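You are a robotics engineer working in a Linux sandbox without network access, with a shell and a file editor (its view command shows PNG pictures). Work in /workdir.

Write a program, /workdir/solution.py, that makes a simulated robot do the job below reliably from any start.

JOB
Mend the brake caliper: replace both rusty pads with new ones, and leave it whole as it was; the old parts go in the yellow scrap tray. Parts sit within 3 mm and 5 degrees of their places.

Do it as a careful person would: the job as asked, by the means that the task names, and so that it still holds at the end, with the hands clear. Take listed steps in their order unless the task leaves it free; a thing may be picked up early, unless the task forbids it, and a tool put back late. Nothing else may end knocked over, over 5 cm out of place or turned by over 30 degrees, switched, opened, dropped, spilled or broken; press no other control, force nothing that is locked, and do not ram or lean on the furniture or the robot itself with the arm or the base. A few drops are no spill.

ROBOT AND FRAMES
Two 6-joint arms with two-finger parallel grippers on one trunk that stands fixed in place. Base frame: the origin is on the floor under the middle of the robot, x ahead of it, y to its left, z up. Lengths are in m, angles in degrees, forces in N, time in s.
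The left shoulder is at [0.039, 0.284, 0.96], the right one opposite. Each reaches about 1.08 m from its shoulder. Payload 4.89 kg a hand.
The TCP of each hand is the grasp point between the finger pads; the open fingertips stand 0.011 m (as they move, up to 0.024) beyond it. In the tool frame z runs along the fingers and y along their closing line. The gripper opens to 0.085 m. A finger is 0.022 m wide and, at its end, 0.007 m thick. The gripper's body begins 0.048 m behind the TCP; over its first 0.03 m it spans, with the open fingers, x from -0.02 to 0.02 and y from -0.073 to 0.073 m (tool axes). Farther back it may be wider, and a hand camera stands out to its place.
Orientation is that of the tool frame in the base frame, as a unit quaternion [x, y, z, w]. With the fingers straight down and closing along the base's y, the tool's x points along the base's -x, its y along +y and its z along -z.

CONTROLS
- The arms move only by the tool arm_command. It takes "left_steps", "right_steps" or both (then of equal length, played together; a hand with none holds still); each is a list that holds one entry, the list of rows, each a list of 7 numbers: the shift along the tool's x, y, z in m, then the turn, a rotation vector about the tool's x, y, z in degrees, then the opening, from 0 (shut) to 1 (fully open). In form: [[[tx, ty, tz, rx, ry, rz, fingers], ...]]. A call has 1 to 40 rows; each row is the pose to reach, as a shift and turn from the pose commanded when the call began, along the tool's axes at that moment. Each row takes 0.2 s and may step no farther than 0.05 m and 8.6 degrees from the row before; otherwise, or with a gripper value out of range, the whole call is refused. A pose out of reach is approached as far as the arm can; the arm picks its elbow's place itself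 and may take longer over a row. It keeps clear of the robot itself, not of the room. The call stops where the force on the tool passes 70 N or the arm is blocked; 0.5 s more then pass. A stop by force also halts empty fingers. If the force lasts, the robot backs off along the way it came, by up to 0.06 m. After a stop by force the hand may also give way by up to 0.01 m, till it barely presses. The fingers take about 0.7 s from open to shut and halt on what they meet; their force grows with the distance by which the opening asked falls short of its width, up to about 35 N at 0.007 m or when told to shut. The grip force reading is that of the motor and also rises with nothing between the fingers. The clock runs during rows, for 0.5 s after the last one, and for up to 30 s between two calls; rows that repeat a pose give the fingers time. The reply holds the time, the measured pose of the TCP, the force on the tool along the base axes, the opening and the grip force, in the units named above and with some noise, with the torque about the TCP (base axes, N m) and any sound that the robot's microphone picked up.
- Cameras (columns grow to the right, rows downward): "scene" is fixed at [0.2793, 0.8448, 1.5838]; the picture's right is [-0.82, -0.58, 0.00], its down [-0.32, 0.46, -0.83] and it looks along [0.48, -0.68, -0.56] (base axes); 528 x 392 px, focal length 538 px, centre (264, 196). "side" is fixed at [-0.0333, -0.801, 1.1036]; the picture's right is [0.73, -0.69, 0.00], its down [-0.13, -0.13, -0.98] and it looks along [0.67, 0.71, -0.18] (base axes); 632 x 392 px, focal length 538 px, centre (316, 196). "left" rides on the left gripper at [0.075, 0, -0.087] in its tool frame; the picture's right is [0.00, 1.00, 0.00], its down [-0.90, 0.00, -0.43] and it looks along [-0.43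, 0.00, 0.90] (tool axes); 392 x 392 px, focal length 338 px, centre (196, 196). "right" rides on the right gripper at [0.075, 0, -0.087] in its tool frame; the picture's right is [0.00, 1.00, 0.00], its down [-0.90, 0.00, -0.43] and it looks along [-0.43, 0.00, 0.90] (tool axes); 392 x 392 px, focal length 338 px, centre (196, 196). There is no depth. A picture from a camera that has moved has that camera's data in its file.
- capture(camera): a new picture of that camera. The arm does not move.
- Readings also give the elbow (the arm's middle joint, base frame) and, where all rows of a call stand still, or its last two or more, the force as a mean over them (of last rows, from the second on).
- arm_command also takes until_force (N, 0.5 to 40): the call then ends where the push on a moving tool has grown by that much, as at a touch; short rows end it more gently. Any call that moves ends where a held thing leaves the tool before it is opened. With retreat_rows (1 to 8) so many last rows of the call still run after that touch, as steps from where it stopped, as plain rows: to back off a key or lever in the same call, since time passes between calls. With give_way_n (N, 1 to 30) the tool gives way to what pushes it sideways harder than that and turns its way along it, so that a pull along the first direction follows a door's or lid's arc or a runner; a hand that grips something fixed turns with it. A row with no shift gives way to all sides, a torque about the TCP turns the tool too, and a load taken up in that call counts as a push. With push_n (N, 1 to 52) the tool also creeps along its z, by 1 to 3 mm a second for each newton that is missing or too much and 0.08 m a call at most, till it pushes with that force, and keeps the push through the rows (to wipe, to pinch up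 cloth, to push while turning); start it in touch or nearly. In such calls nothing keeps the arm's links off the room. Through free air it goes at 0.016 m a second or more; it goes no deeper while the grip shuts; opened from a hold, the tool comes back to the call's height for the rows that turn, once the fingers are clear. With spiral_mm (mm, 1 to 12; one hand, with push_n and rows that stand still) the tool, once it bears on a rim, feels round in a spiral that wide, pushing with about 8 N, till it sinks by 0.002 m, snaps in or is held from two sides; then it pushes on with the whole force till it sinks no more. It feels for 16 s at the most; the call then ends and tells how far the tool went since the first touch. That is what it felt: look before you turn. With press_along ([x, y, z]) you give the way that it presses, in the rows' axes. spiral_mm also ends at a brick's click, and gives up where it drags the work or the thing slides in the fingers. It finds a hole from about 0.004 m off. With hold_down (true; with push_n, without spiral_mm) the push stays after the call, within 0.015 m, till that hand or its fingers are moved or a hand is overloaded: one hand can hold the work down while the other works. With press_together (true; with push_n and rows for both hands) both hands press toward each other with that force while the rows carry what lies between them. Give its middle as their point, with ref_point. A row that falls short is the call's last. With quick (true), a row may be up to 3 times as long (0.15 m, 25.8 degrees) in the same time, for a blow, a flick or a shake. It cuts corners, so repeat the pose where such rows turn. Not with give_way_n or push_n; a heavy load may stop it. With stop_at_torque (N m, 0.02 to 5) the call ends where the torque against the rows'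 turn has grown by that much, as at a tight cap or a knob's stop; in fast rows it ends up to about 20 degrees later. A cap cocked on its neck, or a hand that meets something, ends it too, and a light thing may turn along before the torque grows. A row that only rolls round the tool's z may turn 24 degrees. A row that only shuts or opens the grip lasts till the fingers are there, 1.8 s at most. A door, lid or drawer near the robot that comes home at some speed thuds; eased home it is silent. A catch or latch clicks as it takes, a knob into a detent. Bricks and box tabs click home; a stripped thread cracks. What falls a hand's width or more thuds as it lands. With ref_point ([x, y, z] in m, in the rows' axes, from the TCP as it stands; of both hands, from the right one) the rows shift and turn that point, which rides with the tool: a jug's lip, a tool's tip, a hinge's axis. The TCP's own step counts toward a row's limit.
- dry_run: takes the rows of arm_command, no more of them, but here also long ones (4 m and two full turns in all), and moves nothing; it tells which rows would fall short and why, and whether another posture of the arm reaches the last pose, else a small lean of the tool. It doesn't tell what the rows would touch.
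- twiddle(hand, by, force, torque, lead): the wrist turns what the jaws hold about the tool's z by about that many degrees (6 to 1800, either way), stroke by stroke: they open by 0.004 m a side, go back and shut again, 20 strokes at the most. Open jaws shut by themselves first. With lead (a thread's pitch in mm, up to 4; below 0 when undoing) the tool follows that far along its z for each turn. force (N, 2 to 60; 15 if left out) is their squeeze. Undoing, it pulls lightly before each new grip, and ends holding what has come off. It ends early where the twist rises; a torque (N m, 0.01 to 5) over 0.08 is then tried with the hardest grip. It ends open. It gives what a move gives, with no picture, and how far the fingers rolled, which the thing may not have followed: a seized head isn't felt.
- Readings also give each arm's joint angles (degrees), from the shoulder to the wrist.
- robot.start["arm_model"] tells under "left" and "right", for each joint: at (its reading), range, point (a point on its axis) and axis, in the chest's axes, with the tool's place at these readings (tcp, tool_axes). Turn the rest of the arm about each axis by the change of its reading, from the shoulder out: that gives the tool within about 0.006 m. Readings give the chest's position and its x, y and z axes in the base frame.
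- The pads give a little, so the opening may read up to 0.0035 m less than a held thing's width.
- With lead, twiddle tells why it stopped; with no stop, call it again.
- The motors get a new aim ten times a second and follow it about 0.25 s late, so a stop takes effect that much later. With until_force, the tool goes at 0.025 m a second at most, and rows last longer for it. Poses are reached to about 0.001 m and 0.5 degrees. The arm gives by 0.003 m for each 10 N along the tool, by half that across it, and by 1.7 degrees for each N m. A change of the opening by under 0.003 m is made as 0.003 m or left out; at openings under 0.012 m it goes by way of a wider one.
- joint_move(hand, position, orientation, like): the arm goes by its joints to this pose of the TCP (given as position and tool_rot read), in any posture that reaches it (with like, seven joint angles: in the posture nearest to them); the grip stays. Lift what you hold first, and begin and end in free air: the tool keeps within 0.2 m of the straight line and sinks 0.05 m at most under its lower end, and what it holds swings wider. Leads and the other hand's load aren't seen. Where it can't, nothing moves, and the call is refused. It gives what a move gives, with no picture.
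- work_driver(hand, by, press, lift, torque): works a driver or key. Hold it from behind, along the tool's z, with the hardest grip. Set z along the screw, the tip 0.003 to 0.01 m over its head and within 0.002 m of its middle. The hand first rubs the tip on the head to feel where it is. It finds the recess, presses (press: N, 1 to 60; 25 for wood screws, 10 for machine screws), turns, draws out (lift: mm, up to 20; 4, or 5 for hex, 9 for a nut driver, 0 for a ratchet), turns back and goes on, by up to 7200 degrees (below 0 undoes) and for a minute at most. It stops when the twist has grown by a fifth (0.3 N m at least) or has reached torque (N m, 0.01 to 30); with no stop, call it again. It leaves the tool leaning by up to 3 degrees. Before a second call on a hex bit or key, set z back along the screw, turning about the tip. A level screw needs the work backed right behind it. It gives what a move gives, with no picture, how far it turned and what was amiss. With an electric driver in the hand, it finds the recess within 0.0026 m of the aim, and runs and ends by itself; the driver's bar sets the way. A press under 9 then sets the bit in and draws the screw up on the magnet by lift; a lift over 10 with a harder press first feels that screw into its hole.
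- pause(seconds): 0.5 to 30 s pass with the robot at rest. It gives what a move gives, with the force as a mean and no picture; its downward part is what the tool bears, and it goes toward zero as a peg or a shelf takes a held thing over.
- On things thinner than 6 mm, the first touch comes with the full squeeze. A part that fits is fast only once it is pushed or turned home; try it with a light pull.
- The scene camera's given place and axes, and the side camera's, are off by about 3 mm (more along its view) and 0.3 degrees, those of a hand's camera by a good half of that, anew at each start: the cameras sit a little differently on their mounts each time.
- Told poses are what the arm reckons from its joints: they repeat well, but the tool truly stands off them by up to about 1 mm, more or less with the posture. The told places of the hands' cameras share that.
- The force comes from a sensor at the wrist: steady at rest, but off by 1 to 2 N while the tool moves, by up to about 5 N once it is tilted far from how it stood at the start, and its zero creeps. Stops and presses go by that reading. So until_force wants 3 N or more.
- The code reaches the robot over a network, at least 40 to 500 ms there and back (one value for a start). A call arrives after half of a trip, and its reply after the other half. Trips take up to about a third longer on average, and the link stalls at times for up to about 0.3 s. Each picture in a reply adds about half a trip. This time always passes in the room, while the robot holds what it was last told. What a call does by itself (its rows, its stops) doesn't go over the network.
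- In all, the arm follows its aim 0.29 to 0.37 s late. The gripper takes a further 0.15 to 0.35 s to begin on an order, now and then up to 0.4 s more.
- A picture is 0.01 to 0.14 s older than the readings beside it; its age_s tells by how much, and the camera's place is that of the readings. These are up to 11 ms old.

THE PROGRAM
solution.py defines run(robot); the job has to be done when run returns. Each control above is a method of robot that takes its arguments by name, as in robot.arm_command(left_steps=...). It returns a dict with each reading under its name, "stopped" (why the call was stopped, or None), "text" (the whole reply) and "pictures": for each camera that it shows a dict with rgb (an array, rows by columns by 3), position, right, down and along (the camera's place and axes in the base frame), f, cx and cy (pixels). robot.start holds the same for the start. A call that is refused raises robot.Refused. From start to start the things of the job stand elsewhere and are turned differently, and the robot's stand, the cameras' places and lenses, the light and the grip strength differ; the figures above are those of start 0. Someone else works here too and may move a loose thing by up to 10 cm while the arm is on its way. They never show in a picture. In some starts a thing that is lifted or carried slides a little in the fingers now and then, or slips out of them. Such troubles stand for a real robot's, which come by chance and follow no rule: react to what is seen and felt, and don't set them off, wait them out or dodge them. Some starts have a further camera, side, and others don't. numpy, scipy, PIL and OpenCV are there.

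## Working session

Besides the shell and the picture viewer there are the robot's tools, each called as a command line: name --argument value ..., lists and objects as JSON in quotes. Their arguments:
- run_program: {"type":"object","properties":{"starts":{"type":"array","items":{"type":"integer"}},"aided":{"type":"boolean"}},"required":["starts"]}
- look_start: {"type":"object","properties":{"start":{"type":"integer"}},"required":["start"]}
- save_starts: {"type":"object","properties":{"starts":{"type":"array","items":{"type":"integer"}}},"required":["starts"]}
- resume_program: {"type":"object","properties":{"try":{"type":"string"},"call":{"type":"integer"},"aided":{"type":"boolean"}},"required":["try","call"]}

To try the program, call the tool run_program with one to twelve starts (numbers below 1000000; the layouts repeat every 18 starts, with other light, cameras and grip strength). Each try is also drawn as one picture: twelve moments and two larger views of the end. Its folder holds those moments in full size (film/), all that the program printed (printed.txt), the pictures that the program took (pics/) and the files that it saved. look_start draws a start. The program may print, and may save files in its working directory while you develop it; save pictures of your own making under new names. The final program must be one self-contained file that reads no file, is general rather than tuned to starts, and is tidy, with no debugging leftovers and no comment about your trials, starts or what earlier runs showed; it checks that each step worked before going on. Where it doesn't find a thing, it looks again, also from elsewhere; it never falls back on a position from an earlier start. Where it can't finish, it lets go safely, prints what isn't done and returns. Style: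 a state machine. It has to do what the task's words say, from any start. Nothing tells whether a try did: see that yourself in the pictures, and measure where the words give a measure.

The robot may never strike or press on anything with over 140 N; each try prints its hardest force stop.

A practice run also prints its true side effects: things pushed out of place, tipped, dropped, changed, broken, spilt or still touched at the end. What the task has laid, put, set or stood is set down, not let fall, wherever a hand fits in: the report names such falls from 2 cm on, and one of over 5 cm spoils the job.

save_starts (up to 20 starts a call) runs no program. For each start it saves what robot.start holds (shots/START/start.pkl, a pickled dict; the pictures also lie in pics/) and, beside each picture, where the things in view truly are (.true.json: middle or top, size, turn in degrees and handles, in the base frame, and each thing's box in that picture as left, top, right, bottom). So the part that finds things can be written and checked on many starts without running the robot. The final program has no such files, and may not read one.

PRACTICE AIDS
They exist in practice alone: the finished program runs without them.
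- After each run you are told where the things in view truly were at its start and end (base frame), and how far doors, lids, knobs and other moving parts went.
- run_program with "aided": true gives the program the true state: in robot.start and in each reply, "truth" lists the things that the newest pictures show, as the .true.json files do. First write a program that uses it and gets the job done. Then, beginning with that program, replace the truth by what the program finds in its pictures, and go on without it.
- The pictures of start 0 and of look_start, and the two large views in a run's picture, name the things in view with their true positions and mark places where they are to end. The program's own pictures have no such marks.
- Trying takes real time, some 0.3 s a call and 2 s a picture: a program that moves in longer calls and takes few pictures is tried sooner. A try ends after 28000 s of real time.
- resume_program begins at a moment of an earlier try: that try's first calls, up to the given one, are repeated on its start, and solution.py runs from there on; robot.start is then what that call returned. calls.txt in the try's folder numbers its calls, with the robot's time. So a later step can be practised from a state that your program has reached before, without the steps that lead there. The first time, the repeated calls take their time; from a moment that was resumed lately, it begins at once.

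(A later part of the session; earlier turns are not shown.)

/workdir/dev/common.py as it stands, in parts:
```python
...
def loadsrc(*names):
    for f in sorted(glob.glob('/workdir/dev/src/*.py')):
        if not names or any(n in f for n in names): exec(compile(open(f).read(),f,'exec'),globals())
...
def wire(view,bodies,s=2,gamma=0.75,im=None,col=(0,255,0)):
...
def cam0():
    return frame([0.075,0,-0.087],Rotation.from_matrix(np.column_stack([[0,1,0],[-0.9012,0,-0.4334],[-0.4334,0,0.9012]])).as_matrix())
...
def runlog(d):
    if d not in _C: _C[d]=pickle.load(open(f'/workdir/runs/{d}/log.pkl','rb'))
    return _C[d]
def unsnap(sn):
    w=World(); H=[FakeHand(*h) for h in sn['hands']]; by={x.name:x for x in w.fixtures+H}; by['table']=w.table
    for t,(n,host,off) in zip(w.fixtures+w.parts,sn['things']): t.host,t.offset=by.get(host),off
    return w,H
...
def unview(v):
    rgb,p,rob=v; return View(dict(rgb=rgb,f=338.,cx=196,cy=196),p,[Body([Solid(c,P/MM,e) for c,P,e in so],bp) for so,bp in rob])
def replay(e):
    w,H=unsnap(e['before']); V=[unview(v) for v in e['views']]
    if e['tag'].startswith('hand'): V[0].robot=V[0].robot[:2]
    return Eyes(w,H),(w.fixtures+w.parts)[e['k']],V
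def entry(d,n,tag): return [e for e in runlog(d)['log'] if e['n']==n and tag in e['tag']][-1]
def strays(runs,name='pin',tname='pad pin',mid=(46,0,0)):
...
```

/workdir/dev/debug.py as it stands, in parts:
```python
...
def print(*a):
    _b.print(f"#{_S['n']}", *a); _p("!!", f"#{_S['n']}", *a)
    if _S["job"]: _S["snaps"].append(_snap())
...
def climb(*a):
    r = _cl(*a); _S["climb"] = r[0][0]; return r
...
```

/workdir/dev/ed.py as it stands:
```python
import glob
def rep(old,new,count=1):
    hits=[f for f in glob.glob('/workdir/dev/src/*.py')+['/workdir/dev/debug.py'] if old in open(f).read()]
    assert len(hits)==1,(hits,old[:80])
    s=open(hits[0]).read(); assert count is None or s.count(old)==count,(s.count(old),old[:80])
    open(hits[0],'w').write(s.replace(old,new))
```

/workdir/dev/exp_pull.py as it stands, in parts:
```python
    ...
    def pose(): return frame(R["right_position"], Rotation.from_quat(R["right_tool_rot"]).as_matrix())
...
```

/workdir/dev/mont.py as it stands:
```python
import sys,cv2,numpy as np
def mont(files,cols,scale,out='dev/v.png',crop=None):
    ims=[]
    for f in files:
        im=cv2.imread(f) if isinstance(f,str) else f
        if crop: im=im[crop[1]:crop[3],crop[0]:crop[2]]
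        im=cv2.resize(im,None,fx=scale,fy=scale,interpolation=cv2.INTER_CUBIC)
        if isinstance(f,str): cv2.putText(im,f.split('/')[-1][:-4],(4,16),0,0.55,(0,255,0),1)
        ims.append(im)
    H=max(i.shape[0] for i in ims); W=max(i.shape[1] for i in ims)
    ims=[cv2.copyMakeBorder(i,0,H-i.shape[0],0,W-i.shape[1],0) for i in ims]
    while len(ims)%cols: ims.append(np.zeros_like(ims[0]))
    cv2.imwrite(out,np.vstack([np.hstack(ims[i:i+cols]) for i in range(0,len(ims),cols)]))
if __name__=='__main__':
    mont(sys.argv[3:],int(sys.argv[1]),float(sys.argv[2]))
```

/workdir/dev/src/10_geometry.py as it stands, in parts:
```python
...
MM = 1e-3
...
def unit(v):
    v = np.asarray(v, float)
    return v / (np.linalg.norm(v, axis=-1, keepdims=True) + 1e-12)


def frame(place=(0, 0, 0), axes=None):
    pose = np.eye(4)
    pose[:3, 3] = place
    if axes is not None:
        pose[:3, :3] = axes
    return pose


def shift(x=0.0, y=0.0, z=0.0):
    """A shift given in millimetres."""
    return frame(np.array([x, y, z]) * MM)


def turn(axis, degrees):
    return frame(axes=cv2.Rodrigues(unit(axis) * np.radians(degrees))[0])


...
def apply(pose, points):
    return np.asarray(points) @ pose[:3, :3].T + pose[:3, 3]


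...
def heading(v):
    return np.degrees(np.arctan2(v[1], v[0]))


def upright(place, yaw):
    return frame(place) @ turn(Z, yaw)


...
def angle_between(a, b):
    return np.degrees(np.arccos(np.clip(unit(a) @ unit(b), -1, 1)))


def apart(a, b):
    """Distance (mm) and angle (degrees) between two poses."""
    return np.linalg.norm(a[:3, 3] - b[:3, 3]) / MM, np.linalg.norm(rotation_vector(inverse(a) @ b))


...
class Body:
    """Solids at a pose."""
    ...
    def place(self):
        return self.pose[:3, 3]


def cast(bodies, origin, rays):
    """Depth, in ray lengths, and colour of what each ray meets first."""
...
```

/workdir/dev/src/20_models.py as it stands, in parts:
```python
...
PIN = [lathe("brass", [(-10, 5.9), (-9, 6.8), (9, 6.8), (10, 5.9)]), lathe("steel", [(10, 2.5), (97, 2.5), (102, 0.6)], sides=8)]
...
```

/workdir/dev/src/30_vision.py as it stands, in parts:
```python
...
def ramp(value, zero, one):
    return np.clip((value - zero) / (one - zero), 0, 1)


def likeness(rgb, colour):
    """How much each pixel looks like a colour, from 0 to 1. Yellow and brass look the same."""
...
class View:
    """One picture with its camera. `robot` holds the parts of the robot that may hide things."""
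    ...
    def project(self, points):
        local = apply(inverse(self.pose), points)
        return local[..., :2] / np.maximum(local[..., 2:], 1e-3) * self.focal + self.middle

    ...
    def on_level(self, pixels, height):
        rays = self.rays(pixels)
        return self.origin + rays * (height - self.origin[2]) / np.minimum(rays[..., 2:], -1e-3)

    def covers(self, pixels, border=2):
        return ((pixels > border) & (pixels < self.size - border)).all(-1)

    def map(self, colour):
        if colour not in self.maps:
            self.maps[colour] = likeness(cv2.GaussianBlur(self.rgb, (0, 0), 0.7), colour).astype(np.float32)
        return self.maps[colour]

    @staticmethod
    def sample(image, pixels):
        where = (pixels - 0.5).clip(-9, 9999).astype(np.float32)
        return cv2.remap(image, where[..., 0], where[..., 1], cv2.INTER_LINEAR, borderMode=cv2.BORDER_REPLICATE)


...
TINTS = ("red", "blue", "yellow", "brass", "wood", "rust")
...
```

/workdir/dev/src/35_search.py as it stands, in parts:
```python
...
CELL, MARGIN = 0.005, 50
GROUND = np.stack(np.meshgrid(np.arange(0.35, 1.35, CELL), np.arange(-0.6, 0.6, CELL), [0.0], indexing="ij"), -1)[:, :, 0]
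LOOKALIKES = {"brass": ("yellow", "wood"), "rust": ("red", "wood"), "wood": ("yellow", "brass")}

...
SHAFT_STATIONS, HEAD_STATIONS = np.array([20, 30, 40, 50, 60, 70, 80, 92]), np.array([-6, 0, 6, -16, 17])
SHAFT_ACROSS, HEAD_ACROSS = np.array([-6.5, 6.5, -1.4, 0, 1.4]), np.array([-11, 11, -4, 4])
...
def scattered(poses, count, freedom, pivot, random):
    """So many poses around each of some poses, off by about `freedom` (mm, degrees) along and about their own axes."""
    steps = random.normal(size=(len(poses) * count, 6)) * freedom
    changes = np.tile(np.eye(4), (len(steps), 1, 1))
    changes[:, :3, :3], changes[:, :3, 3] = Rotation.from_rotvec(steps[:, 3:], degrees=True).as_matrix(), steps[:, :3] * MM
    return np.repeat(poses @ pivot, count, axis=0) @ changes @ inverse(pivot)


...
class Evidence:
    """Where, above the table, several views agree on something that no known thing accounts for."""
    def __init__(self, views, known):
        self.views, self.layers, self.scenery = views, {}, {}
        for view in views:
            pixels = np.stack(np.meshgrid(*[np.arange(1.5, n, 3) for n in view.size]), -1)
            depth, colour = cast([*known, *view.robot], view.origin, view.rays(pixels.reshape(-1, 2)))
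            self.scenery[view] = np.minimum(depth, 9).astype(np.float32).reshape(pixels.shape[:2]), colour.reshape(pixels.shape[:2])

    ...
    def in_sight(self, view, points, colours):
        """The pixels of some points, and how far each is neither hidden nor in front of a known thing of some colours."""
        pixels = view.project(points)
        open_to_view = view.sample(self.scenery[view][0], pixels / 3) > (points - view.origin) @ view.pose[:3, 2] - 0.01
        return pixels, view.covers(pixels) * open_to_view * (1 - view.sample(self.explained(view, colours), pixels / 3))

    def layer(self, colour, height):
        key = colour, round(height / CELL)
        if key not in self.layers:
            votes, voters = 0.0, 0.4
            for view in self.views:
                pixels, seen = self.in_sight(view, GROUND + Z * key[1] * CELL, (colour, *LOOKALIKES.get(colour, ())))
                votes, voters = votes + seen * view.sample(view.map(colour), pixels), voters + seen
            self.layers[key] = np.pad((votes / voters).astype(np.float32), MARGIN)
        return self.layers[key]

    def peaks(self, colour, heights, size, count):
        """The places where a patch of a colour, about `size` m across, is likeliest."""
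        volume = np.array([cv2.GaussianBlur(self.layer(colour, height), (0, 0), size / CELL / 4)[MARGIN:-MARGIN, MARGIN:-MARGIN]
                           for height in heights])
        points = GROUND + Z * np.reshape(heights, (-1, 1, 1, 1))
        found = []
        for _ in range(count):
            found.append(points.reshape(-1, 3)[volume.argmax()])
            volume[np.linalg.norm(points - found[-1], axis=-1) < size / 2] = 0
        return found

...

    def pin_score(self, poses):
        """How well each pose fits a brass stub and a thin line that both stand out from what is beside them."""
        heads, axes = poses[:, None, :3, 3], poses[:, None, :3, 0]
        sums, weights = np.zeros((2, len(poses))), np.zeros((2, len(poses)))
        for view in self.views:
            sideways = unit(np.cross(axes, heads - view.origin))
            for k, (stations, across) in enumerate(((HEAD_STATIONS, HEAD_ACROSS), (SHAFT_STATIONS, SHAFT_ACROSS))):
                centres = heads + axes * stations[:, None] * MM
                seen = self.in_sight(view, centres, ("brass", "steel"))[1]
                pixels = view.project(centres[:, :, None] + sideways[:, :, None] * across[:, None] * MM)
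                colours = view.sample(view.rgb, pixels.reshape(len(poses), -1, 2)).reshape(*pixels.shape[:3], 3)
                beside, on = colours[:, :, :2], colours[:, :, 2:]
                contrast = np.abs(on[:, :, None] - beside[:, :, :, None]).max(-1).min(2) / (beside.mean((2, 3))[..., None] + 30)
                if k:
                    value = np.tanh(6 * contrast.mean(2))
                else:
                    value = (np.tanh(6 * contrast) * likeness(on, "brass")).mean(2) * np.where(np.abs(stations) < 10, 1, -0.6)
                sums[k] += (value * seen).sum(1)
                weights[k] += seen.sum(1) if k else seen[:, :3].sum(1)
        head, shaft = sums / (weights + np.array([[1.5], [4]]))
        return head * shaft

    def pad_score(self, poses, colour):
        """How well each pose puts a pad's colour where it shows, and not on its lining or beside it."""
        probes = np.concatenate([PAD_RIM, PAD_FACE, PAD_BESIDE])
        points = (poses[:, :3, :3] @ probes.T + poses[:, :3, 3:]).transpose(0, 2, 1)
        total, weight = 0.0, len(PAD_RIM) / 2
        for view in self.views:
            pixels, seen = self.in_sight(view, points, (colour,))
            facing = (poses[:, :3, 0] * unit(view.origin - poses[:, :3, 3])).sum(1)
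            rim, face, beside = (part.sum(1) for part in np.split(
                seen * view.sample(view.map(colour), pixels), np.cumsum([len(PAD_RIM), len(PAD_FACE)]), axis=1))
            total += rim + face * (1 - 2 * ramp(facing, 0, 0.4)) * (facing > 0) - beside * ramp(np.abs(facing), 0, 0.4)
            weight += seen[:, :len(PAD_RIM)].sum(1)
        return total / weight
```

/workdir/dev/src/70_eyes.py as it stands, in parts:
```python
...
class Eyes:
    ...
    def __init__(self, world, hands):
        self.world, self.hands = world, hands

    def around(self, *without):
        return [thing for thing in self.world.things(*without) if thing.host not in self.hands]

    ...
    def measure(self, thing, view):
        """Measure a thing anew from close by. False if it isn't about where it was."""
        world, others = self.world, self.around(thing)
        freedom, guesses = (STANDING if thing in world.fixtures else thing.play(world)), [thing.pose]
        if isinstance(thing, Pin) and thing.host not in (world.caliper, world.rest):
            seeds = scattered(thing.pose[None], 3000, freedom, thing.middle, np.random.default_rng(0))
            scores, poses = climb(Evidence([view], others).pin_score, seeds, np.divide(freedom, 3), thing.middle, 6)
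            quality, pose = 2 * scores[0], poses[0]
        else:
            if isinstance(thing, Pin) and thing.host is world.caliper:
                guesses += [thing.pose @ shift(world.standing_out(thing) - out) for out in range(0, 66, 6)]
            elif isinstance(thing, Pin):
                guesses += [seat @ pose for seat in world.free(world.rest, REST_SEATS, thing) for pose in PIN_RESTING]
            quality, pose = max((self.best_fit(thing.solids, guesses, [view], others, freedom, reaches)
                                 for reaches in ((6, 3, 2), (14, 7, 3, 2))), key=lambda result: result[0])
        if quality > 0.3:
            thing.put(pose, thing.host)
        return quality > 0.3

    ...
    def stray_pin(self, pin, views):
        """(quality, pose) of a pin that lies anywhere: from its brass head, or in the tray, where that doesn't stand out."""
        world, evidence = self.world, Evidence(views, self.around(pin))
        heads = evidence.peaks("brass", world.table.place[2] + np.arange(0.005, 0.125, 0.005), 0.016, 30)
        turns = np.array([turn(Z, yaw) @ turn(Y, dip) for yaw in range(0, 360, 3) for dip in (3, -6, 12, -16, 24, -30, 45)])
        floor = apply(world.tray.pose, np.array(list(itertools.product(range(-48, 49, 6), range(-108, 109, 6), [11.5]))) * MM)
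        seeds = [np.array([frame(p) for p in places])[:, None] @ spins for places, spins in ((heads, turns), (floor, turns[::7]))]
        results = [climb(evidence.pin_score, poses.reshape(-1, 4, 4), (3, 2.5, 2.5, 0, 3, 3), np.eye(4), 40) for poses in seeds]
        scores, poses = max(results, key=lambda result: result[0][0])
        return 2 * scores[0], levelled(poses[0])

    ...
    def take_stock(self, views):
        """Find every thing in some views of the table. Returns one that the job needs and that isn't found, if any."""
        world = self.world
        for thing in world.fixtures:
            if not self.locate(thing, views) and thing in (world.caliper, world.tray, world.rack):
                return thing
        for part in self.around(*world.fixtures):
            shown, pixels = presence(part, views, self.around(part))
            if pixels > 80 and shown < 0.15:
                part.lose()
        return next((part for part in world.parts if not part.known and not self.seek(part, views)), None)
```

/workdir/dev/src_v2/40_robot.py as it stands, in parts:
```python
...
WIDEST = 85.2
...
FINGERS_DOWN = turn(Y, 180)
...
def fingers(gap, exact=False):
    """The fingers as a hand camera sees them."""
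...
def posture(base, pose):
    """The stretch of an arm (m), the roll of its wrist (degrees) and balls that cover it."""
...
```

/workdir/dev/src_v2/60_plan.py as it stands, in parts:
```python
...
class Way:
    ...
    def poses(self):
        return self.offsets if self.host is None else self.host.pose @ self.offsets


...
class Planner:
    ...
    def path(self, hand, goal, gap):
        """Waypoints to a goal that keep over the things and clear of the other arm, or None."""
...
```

View /workdir/dev/v.png

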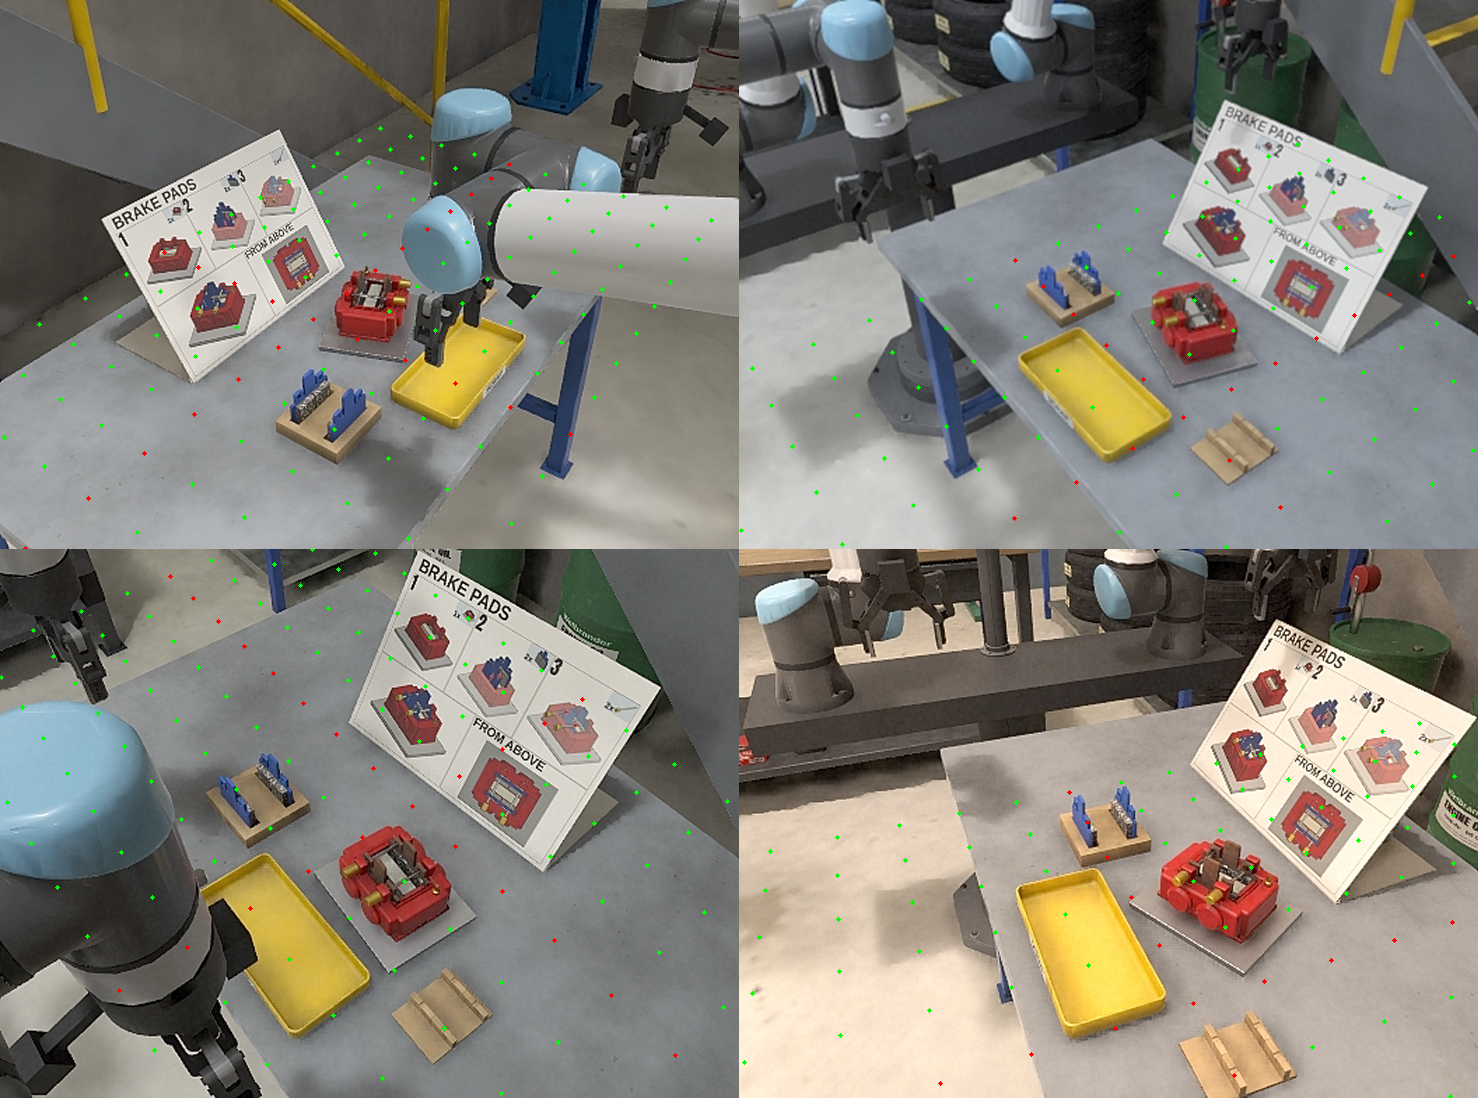

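```bash
cd /workdir; cat > dev/t.py <<'E'
exec(open('/workdir/dev/ed.py').read())
rep('''    @staticmethod
    def sample(image, pixels):''','''    def compare(self, earlier, height):
        """Map what has come into the picture since an earlier view of the table from the same place."""
        pixels = np.stack(np.meshgrid(*[np.arange(n) + 0.5 for n in self.size]), -1)
        before = self.sample(earlier.rgb, earlier.project(self.on_level(pixels, height)))
        now, before = (cv2.GaussianBlur(rgb, (0, 0), 0.8) + 15 for rgb in (self.rgb, before))
        before *= np.median(now / before, axis=(0, 1))
        change = np.maximum(cv2.erode(before, None) - now, now - cv2.dilate(before, None)).max(2) / now.mean(2)
        self.maps["new"] = ramp(change, 0.04, 0.14).astype(np.float32)
        self.maps["new brass"] = self.maps["new"] * self.map("brass")

    @staticmethod
    def sample(image, pixels):''')
rep('''np.arange(-0.6, 0.6, CELL)''','''np.arange(-0.7, 0.7, CELL)''')
rep('''LOOKALIKES = {"brass": ("yellow", "wood"), ''','''LOOKALIKES = {"brass": ("yellow", "wood"), "new brass": ("brass",), ''')
rep('''        self.views, self.layers, self.scenery = views, {}, {}
''','''        self.views, self.known, self.layers, self.scenery = views, known, {}, {}
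''')
rep('''            for view in self.views:
                pixels, seen = self.in_sight(view, GROUND''','''            for view in [view for view in self.views if colour in TINTS or colour in view.maps]:
                pixels, seen = self.in_sight(view, GROUND''')
rep('''votes, voters = 0.0, 0.4''','''votes, voters = np.zeros(GROUND.shape[:2]), 0.4''')
rep('''        volume = np.array([cv2.GaussianBlur(self.layer(colour, height), (0, 0), size / CELL / 4)[MARGIN:-MARGIN, MARGIN:-MARGIN]
                           for height in heights])
''','''        patch, around = (np.array([cv2.GaussianBlur(self.layer(colour, height), (0, 0), size / CELL * blur) for height in heights])
                         for blur in (0.25, 0.8))
        volume = (patch - around)[:, MARGIN:-MARGIN, MARGIN:-MARGIN]
''')
rep('''    def pin_score(self, poses):
        """How well each pose fits a brass stub and a thin line that both stand out from what is beside them."""
        heads, axes = poses[:, None, :3, 3], poses[:, None, :3, 0]
        sums, weights = np.zeros((2, len(poses))), np.zeros((2, len(poses)))
''','''    @functools.cached_property
    def relief(self):
        """The height of the known things' tops, with four samples for each cell of the ground."""
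        ground, eye = cv2.resize(GROUND, None, fx=2, fy=2), GROUND.mean((0, 1)) + 100 * Z
        depth = cast(self.known, eye, ground.reshape(-1, 3) - eye)[0].reshape(ground.shape[:2])
        return (eye[2] * (1 - np.minimum(depth, 1))).astype(np.float32)

    def pin_rests(self, poses):
        """How nearly a pin at each pose bears on something, both behind and before its centre of mass (0 to 1)."""
        stations = np.arange(-8, 101, 3)
        points = poses[:, None, :3, 3] + poses[:, None, :3, 0] * stations[:, None] * MM
        below = View.sample(self.relief, (points - GROUND[0, 0])[..., 1::-1] * 2 / CELL + 1)
        gaps = (points[..., 2] - below) / MM - np.where(stations < 10, 6.8, 2.5)
        return 1 / (1 + (gaps[:, stations < 20].min(1) ** 2 + gaps[:, stations > 20].min(1) ** 2) / 16)

    def pin_score(self, poses):
        """How well each pose fits a new brass stub and a thin line that both stand out from what is beside them."""
        heads, axes = poses[:, None, :3, 3], poses[:, None, :3, 0]
        sums, weights = np.zeros((3, len(poses))), np.zeros((3, len(poses)))
''')
rep('''                weights[k] += seen.sum(1) if k else seen[:, :3].sum(1)
        head, shaft = sums / (weights + np.array([[1.5], [4]]))
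        return head * shaft
''','''                weights[k] += seen.sum(1) if k else seen[:, :3].sum(1)
                if not k and "new" in view.maps:
                    sums[2] += ((1 - view.sample(view.maps["new"], pixels[:, :3, 2:].reshape(-1, 6, 2))).mean(1)) * seen[:, :3].sum(1)
                    weights[2] += seen[:, :3].sum(1)
        head, shaft, old = sums / (weights + np.array([[1.5], [4], [1]]))
        return head * shaft * (1 - old) * (0.6 + 0.4 * self.pin_rests(poses))
''')
rep('''        world, evidence = self.world, Evidence(views, self.around(pin))
        heads = evidence.peaks("brass", world.table.place[2] + np.arange(0.005, 0.125, 0.005), 0.016, 30)
''','''        world, evidence = self.world, Evidence(views, [self.world.table, *self.around(pin)])
        heights = world.table.place[2] + np.arange(0.0075, 0.125, 0.005)
        heads = evidence.peaks("brass", heights, 0.016, 12) + evidence.peaks("new brass", heights, 0.016, 24)
''')
rep('Evidence([view], others).pin_score','Evidence([view], [world.table, *others]).pin_score')
rep('''        self.world, self.hands = world, hands

    def around(self''','''        self.world, self.hands = world, hands
        self.first_views = []

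    def around(self''')
rep('''        world = self.world
        for thing in world.fixtures:
            if not self.locate''','''        world = self.world
        for view, earlier in itertools.product(views, self.first_views):
            if sum(apart(view.pose, earlier.pose)) < 5:
                view.compare(earlier, world.table.place[2])
        self.first_views = self.first_views or list(views)
        for thing in world.fixtures:
            if not self.locate''')
E
python3 dev/t.py; cat > dev/tstray.py <<'E'
exec(open('/workdir/dev/common.py').read()); loadsrc()
import os
np.set_printoptions(precision=1,suppress=True)
runs=[os.path.basename(os.path.dirname(f)) for p in sys.argv[1:] for f in sorted(glob.glob(f'runs/{p}*/log.pkl'))]
last=None
for r,e,t in strays(runs):
    key=(r,None if t is None else tuple(np.round(t['centre'],2)))
    if key==last or not t: continue
    last=key; eyes,th,V=replay(e); R=[unview(v) for v in runlog(r)['log'][0]['views']]
    for v,q in itertools.product(V,R):
        if sum(apart(v.pose,q.pose))<5: v.compare(q,0.74)
    t0=time.time(); q,p=eyes.stray_pin(th,V)
    print(r,e['n'],sum('new' in v.maps for v in V),len(V),f'q{q:.2f}',p[:3,:3].T@(apply(p,np.array([46,0,0])*MM)-t['centre'])/MM,f"yaw {(heading(p[:,0])-t['yaw'])%180-90:.0f} dip {angle_between(p[:3,0],Z)-90:.0f}/{90-t['tilt']} z{t['centre'][2]} {time.time()-t0:.0f}s",flush=True)
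E
python3 dev/tstray.py 013 012_start102
```

```text
013_start201 44 4 4 q0.61 [-2.4 -1.8 -0.3] yaw 0 dip 2/3 z0.745 15s
013_start202 39 4 4 q0.59 [-0.3  4.   4.7] yaw 6 dip -5/0 z0.82 14s
013_start202 115 0 4 q0.75 [0.2 4.3 9.4] yaw 5 dip -8/0 z0.82 14s
013_start202 178 0 4 q1.03 [-0.8 -1.  -0.4] yaw -1 dip 2/3 z0.745 14s
013_start203 45 4 4 q0.82 [-0.8  0.3 -0.2] yaw 50 dip 3/3 z0.745 15s
013_start205 192 0 4 q0.79 [-259.6  -75.3    4.5] yaw 75 dip 0/5 z0.747 14s
013_start206 164 0 4 q1.01 [-1.   1.1  0.5] yaw -2 dip 3/3 z0.745 14s
013_start206 216 0 4 q1.03 [2.8 0.  0.1] yaw 6 dip 3/3 z0.745 14s
013_start207 44 4 4 q1.04 [-4.  -1.6 -0.6] yaw -2 dip 2/3 z0.745 14s
013_start207 81 4 4 q1.01 [-1.1  1.8  2.4] yaw -1 dip -1/0 z0.761 15s
013_start211 72 4 4 q1.02 [-1.3  0.3  0.5] yaw -2 dip 3/3 z0.745 15s
013_start211 227 0 4 q1.12 [-1.7  1.7  0.4] yaw 9 dip 3/3 z0.745 14s
013_start213 208 0 4 q0.86 [ 38.5 101.6 -88.1] yaw 49 dip -14/23 z0.84 14s
013_start213 335 4 4 q0.76 [ 90.1 116.  -90.5] yaw 85 dip -3/23 z0.838 15s
012_start102 72 4 4 q0.99 [-2.9 -0.5  2.8] yaw 2 dip 4/6 z0.763 15s
```

```bash
cd /workdir; cat > dev/t.py <<'E'
exec(open('/workdir/dev/common.py').read()); loadsrc()
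np.set_printoptions(precision=2,suppress=True)
r='013_start213'; e=entry(r,335,'seek pin'); eyes,th,V=replay(e); R=[unview(v) for v in runlog(r)['log'][0]['views']]
for v,q in itertools.product(V,R):
    if sum(apart(v.pose,q.pose))<5: v.compare(q,0.74)
q,p=eyes.stray_pin(th,V); print(q,p[:3,3],p[:3,0])
T=frame((0.846,-0.146,0.838))@turn(Z,35)@turn(Y,23)@shift(-46)
ev=Evidence(V,[eyes.world.table,*eyes.around(th)]); s,P=climb(ev.pin_score,scattered(T[None],2000,(3,3,3,0,3,3),np.eye(4),np.random.default_rng(0)),(2,2,2,0,2,2),np.eye(4),4); print(2*s,ev.pin_rests(P),apart(P[0],T))
mont([wire(v,[Body(PIN,p),Body(PIN,T)],s=1) for v in V]+[cv2.cvtColor((v.maps['new']*255).astype(np.uint8),cv2.COLOR_GRAY2BGR) for v in V],4,1)
E
python3 dev/t.py
```

```text
0.759507910595964 [ 0.72 -0.16  0.75] [-0.5   0.87  0.05]
[0.66 0.65 0.56 0.49] [0. 0. 0. 0.] (np.float64(5.28457257771667), np.float64(9.283210356631525))
```

View /workdir/dev/v.png

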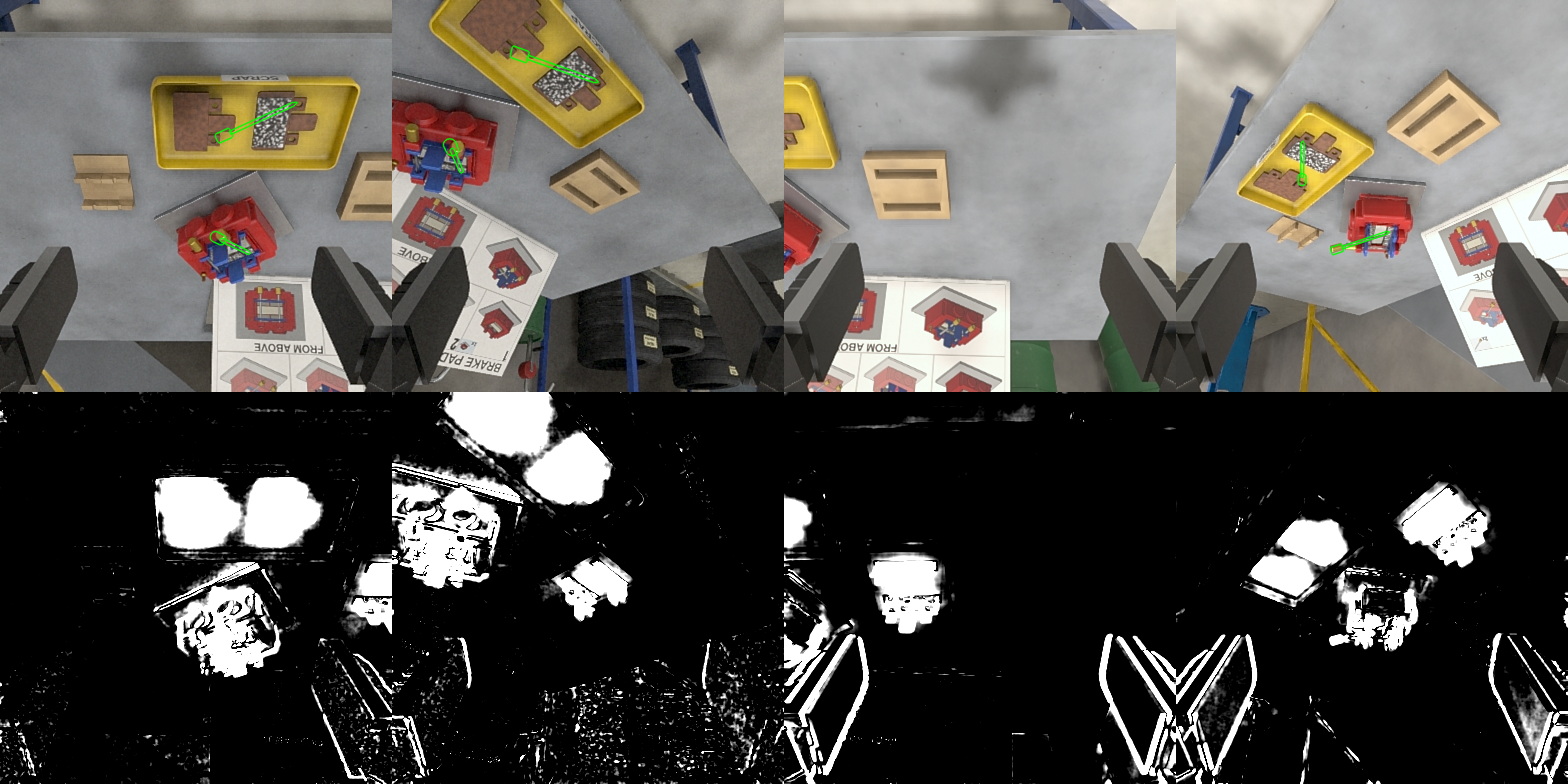

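```bash
cd /workdir; cat > dev/t.py <<'E'
exec(open('/workdir/dev/ed.py').read())
s=open('/workdir/dev/src/35_search.py').read()
a=s.index('    def pin_score'); b=s.index('    def pad_score')
s=s[:a]+'''    def streak(self, view, poses, stations, across, lookalikes):
        """At stations along pins: how far each is in sight, its colours, how much they stand out, and how new they are."""
        heads, axes = poses[:, None, :3, 3], poses[:, None, :3, 0]
        centres = heads + axes * stations[:, None] * MM
        sideways = unit(np.cross(axes, heads - view.origin))
        pixels = view.project(centres[:, :, None] + sideways[:, :, None] * across[:, None] * MM)
        colours, new = (view.sample(image, pixels.reshape(len(poses), -1, 2)).reshape(*pixels.shape[:3], -1)
                        for image in (view.rgb, view.maps.get("new", np.ones((1, 1), np.float32))))
        beside, on = colours[:, :, :2], colours[:, :, 2:]
        contrast = np.abs(on[:, :, None] - beside[:, :, :, None]).max(-1).min(2) / (beside.mean((2, 3))[..., None] + 30)
        return self.in_sight(view, centres, lookalikes)[1], on, contrast, new[:, :, 2:].mean((2, 3))

    def pin_score(self, poses):
        """How well each pose fits a new brass stub and a thin line that both stand out from what is beside them."""
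        sums, weights = np.zeros((3, len(poses))), np.zeros((3, len(poses)))
        on_head = np.abs(HEAD_STATIONS) < 10
        for view in self.views:
            seen, colours, contrast, new = self.streak(view, poses, HEAD_STATIONS, HEAD_ACROSS, ("brass",))
            sums[0] += (seen * (np.tanh(6 * contrast) * likeness(colours, "brass")).mean(2)) @ np.where(on_head, 1, -0.6)
            sums[1] += (seen * (1 - new)) @ on_head
            weights[:2] += np.outer((1, "new" in view.maps), seen @ on_head)
            seen, _, contrast, new = self.streak(view, poses, SHAFT_STATIONS, SHAFT_ACROSS, ("lining",))
            sums[2] += (seen * np.tanh(6 * contrast.mean(2)) * (0.3 + 0.7 * new)).sum(1)
            weights[2] += seen.sum(1)
        head, old, shaft = sums / (weights + np.array([[1.5], [1], [4]]))
        return head * (1 - old) * shaft * (0.6 + 0.4 * self.pin_rests(poses))

'''+s[b:]
open('/workdir/dev/src/35_search.py','w').write(s)
E
python3 dev/t.py; python3 dev/tstray.py 013 012_start102
```

```text
013_start201 44 4 4 q0.59 [-0.6 -3.3  0.4] yaw 0 dip 3/3 z0.745 16s
013_start202 39 4 4 q0.42 [ 15.  -33.8 -18.1] yaw -42 dip 30/0 z0.82 18s
013_start202 115 0 4 q0.79 [ 0.8  5.4 10.6] yaw 7 dip -13/0 z0.82 15s
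013_start202 178 0 4 q1.03 [-0.8 -1.  -0.4] yaw -1 dip 2/3 z0.745 15s
013_start203 45 4 4 q0.77 [-0.5 -0.7  0.2] yaw 50 dip 3/3 z0.745 15s
013_start205 192 0 4 q0.79 [-259.6  -75.3    4.5] yaw 75 dip 0/5 z0.747 15s
013_start206 164 0 4 q1.01 [-0.8  1.1  0.5] yaw -1 dip 3/3 z0.745 15s
013_start206 216 0 4 q1.06 [3.8 2.6 3.3] yaw 10 dip -1/3 z0.745 16s
013_start207 44 4 4 q0.93 [ 0.4 -1.  -0.6] yaw -1 dip 2/3 z0.745 16s
013_start207 81 4 4 q0.91 [0.4 1.7 0.7] yaw -1 dip -0/0 z0.761 16s
013_start211 72 4 4 q0.96 [-1.3  0.6  0.5] yaw -2 dip 3/3 z0.745 15s
013_start211 227 0 4 q1.12 [-1.7  1.7  0.4] yaw 9 dip 3/3 z0.745 15s
013_start213 208 0 4 q0.87 [ 38.2 101.7 -87.8] yaw 49 dip -13/23 z0.84 15s
013_start213 335 4 4 q0.67 [  7.8 -28.   -1.3] yaw -51 dip 32/23 z0.838 15s
012_start102 72 4 4 q0.90 [-3.7 -0.1  1.9] yaw 1 dip 5/6 z0.763 16s
```

```bash
cd /workdir; cat > dev/t.py <<'E'
exec(open('/workdir/dev/common.py').read()); loadsrc()
w,H=unsnap(entry('013_start201',44,'seek pin')['before']); print([h.base for h in H])
def cover(V):
    n=np.zeros(GROUND.shape[:2]); G=(GROUND+Z*0.747).reshape(-1,3)
    for h in H:
        for ahead,inw,up,sw,tilt in V:
            tool=upright(h.base+(ahead,-inw*h.side,up),-sw*h.side)@turn(Y,-tilt)@FINGERS_DOWN
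            v=View(dict(rgb=np.zeros((392,392,3)),f=338.,cx=196,cy=196),tool@cam0())
            d,_=cast([Body(fingers(WIDEST),tool)],v.origin,G-v.origin)
            n+=(v.covers(v.project(G),6)&(d>1)&((G-v.origin)@v.pose[:3,2]>0)).reshape(n.shape)
            print(h.name,np.round(posture(h.base,tool)[:2],2),end='; ')
    print(); im=cv2.applyColorMap((n*50).clip(0,255).astype(np.uint8),cv2.COLORMAP_HOT)[::-1,::-1].copy()
    P=lambda x,y:(int((0.7-y)/CELL),int((1.35-x)/CELL))
    cv2.rectangle(im,P(0.62,0.65),P(1.22,-0.65),(255,255,0),1); cv2.rectangle(im,P(0.42,0.42),P(1.35,-0.2),(0,255,0),1)
    return im
A=list(VANTAGES[0])
mont([cover(A),cover(A+[(0.48,-0.12,0.14,-15,10)]),cover(A+[(0.44,-0.08,0.15,-25,5)]),cover([(0.68,0.12,0.12,25,12),(0.62,0.36,0.12,10,22),(0.38,0.16,0.14,10,0)])],2,2)
E
python3 dev/t.py
```

```text
[array([ 0.0601, -0.42  ,  0.9599]), array([0.0601, 0.42  , 0.9599])]
right [ 0.52 10.03]; right [  0.47 -46.59]; left [  0.52 -10.03]; left [ 0.47 46.59]; 
right [ 0.52 10.03]; right [  0.47 -46.59]; right [  0.49 -15.93]; left [  0.52 -10.03]; left [ 0.47 46.59]; left [ 0.49 15.93]; 
right [ 0.52 10.03]; right [  0.47 -46.59]; right [ 0.49 -2.87]; left [  0.52 -10.03]; left [ 0.47 46.59]; left [0.49 2.87]; 
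right [  0.63 -27.68]; right [0.61 9.97]; right [ 0.48 -6.13]; left [ 0.63 27.68]; left [ 0.61 -9.97]; left [0.48 6.13]; 
```

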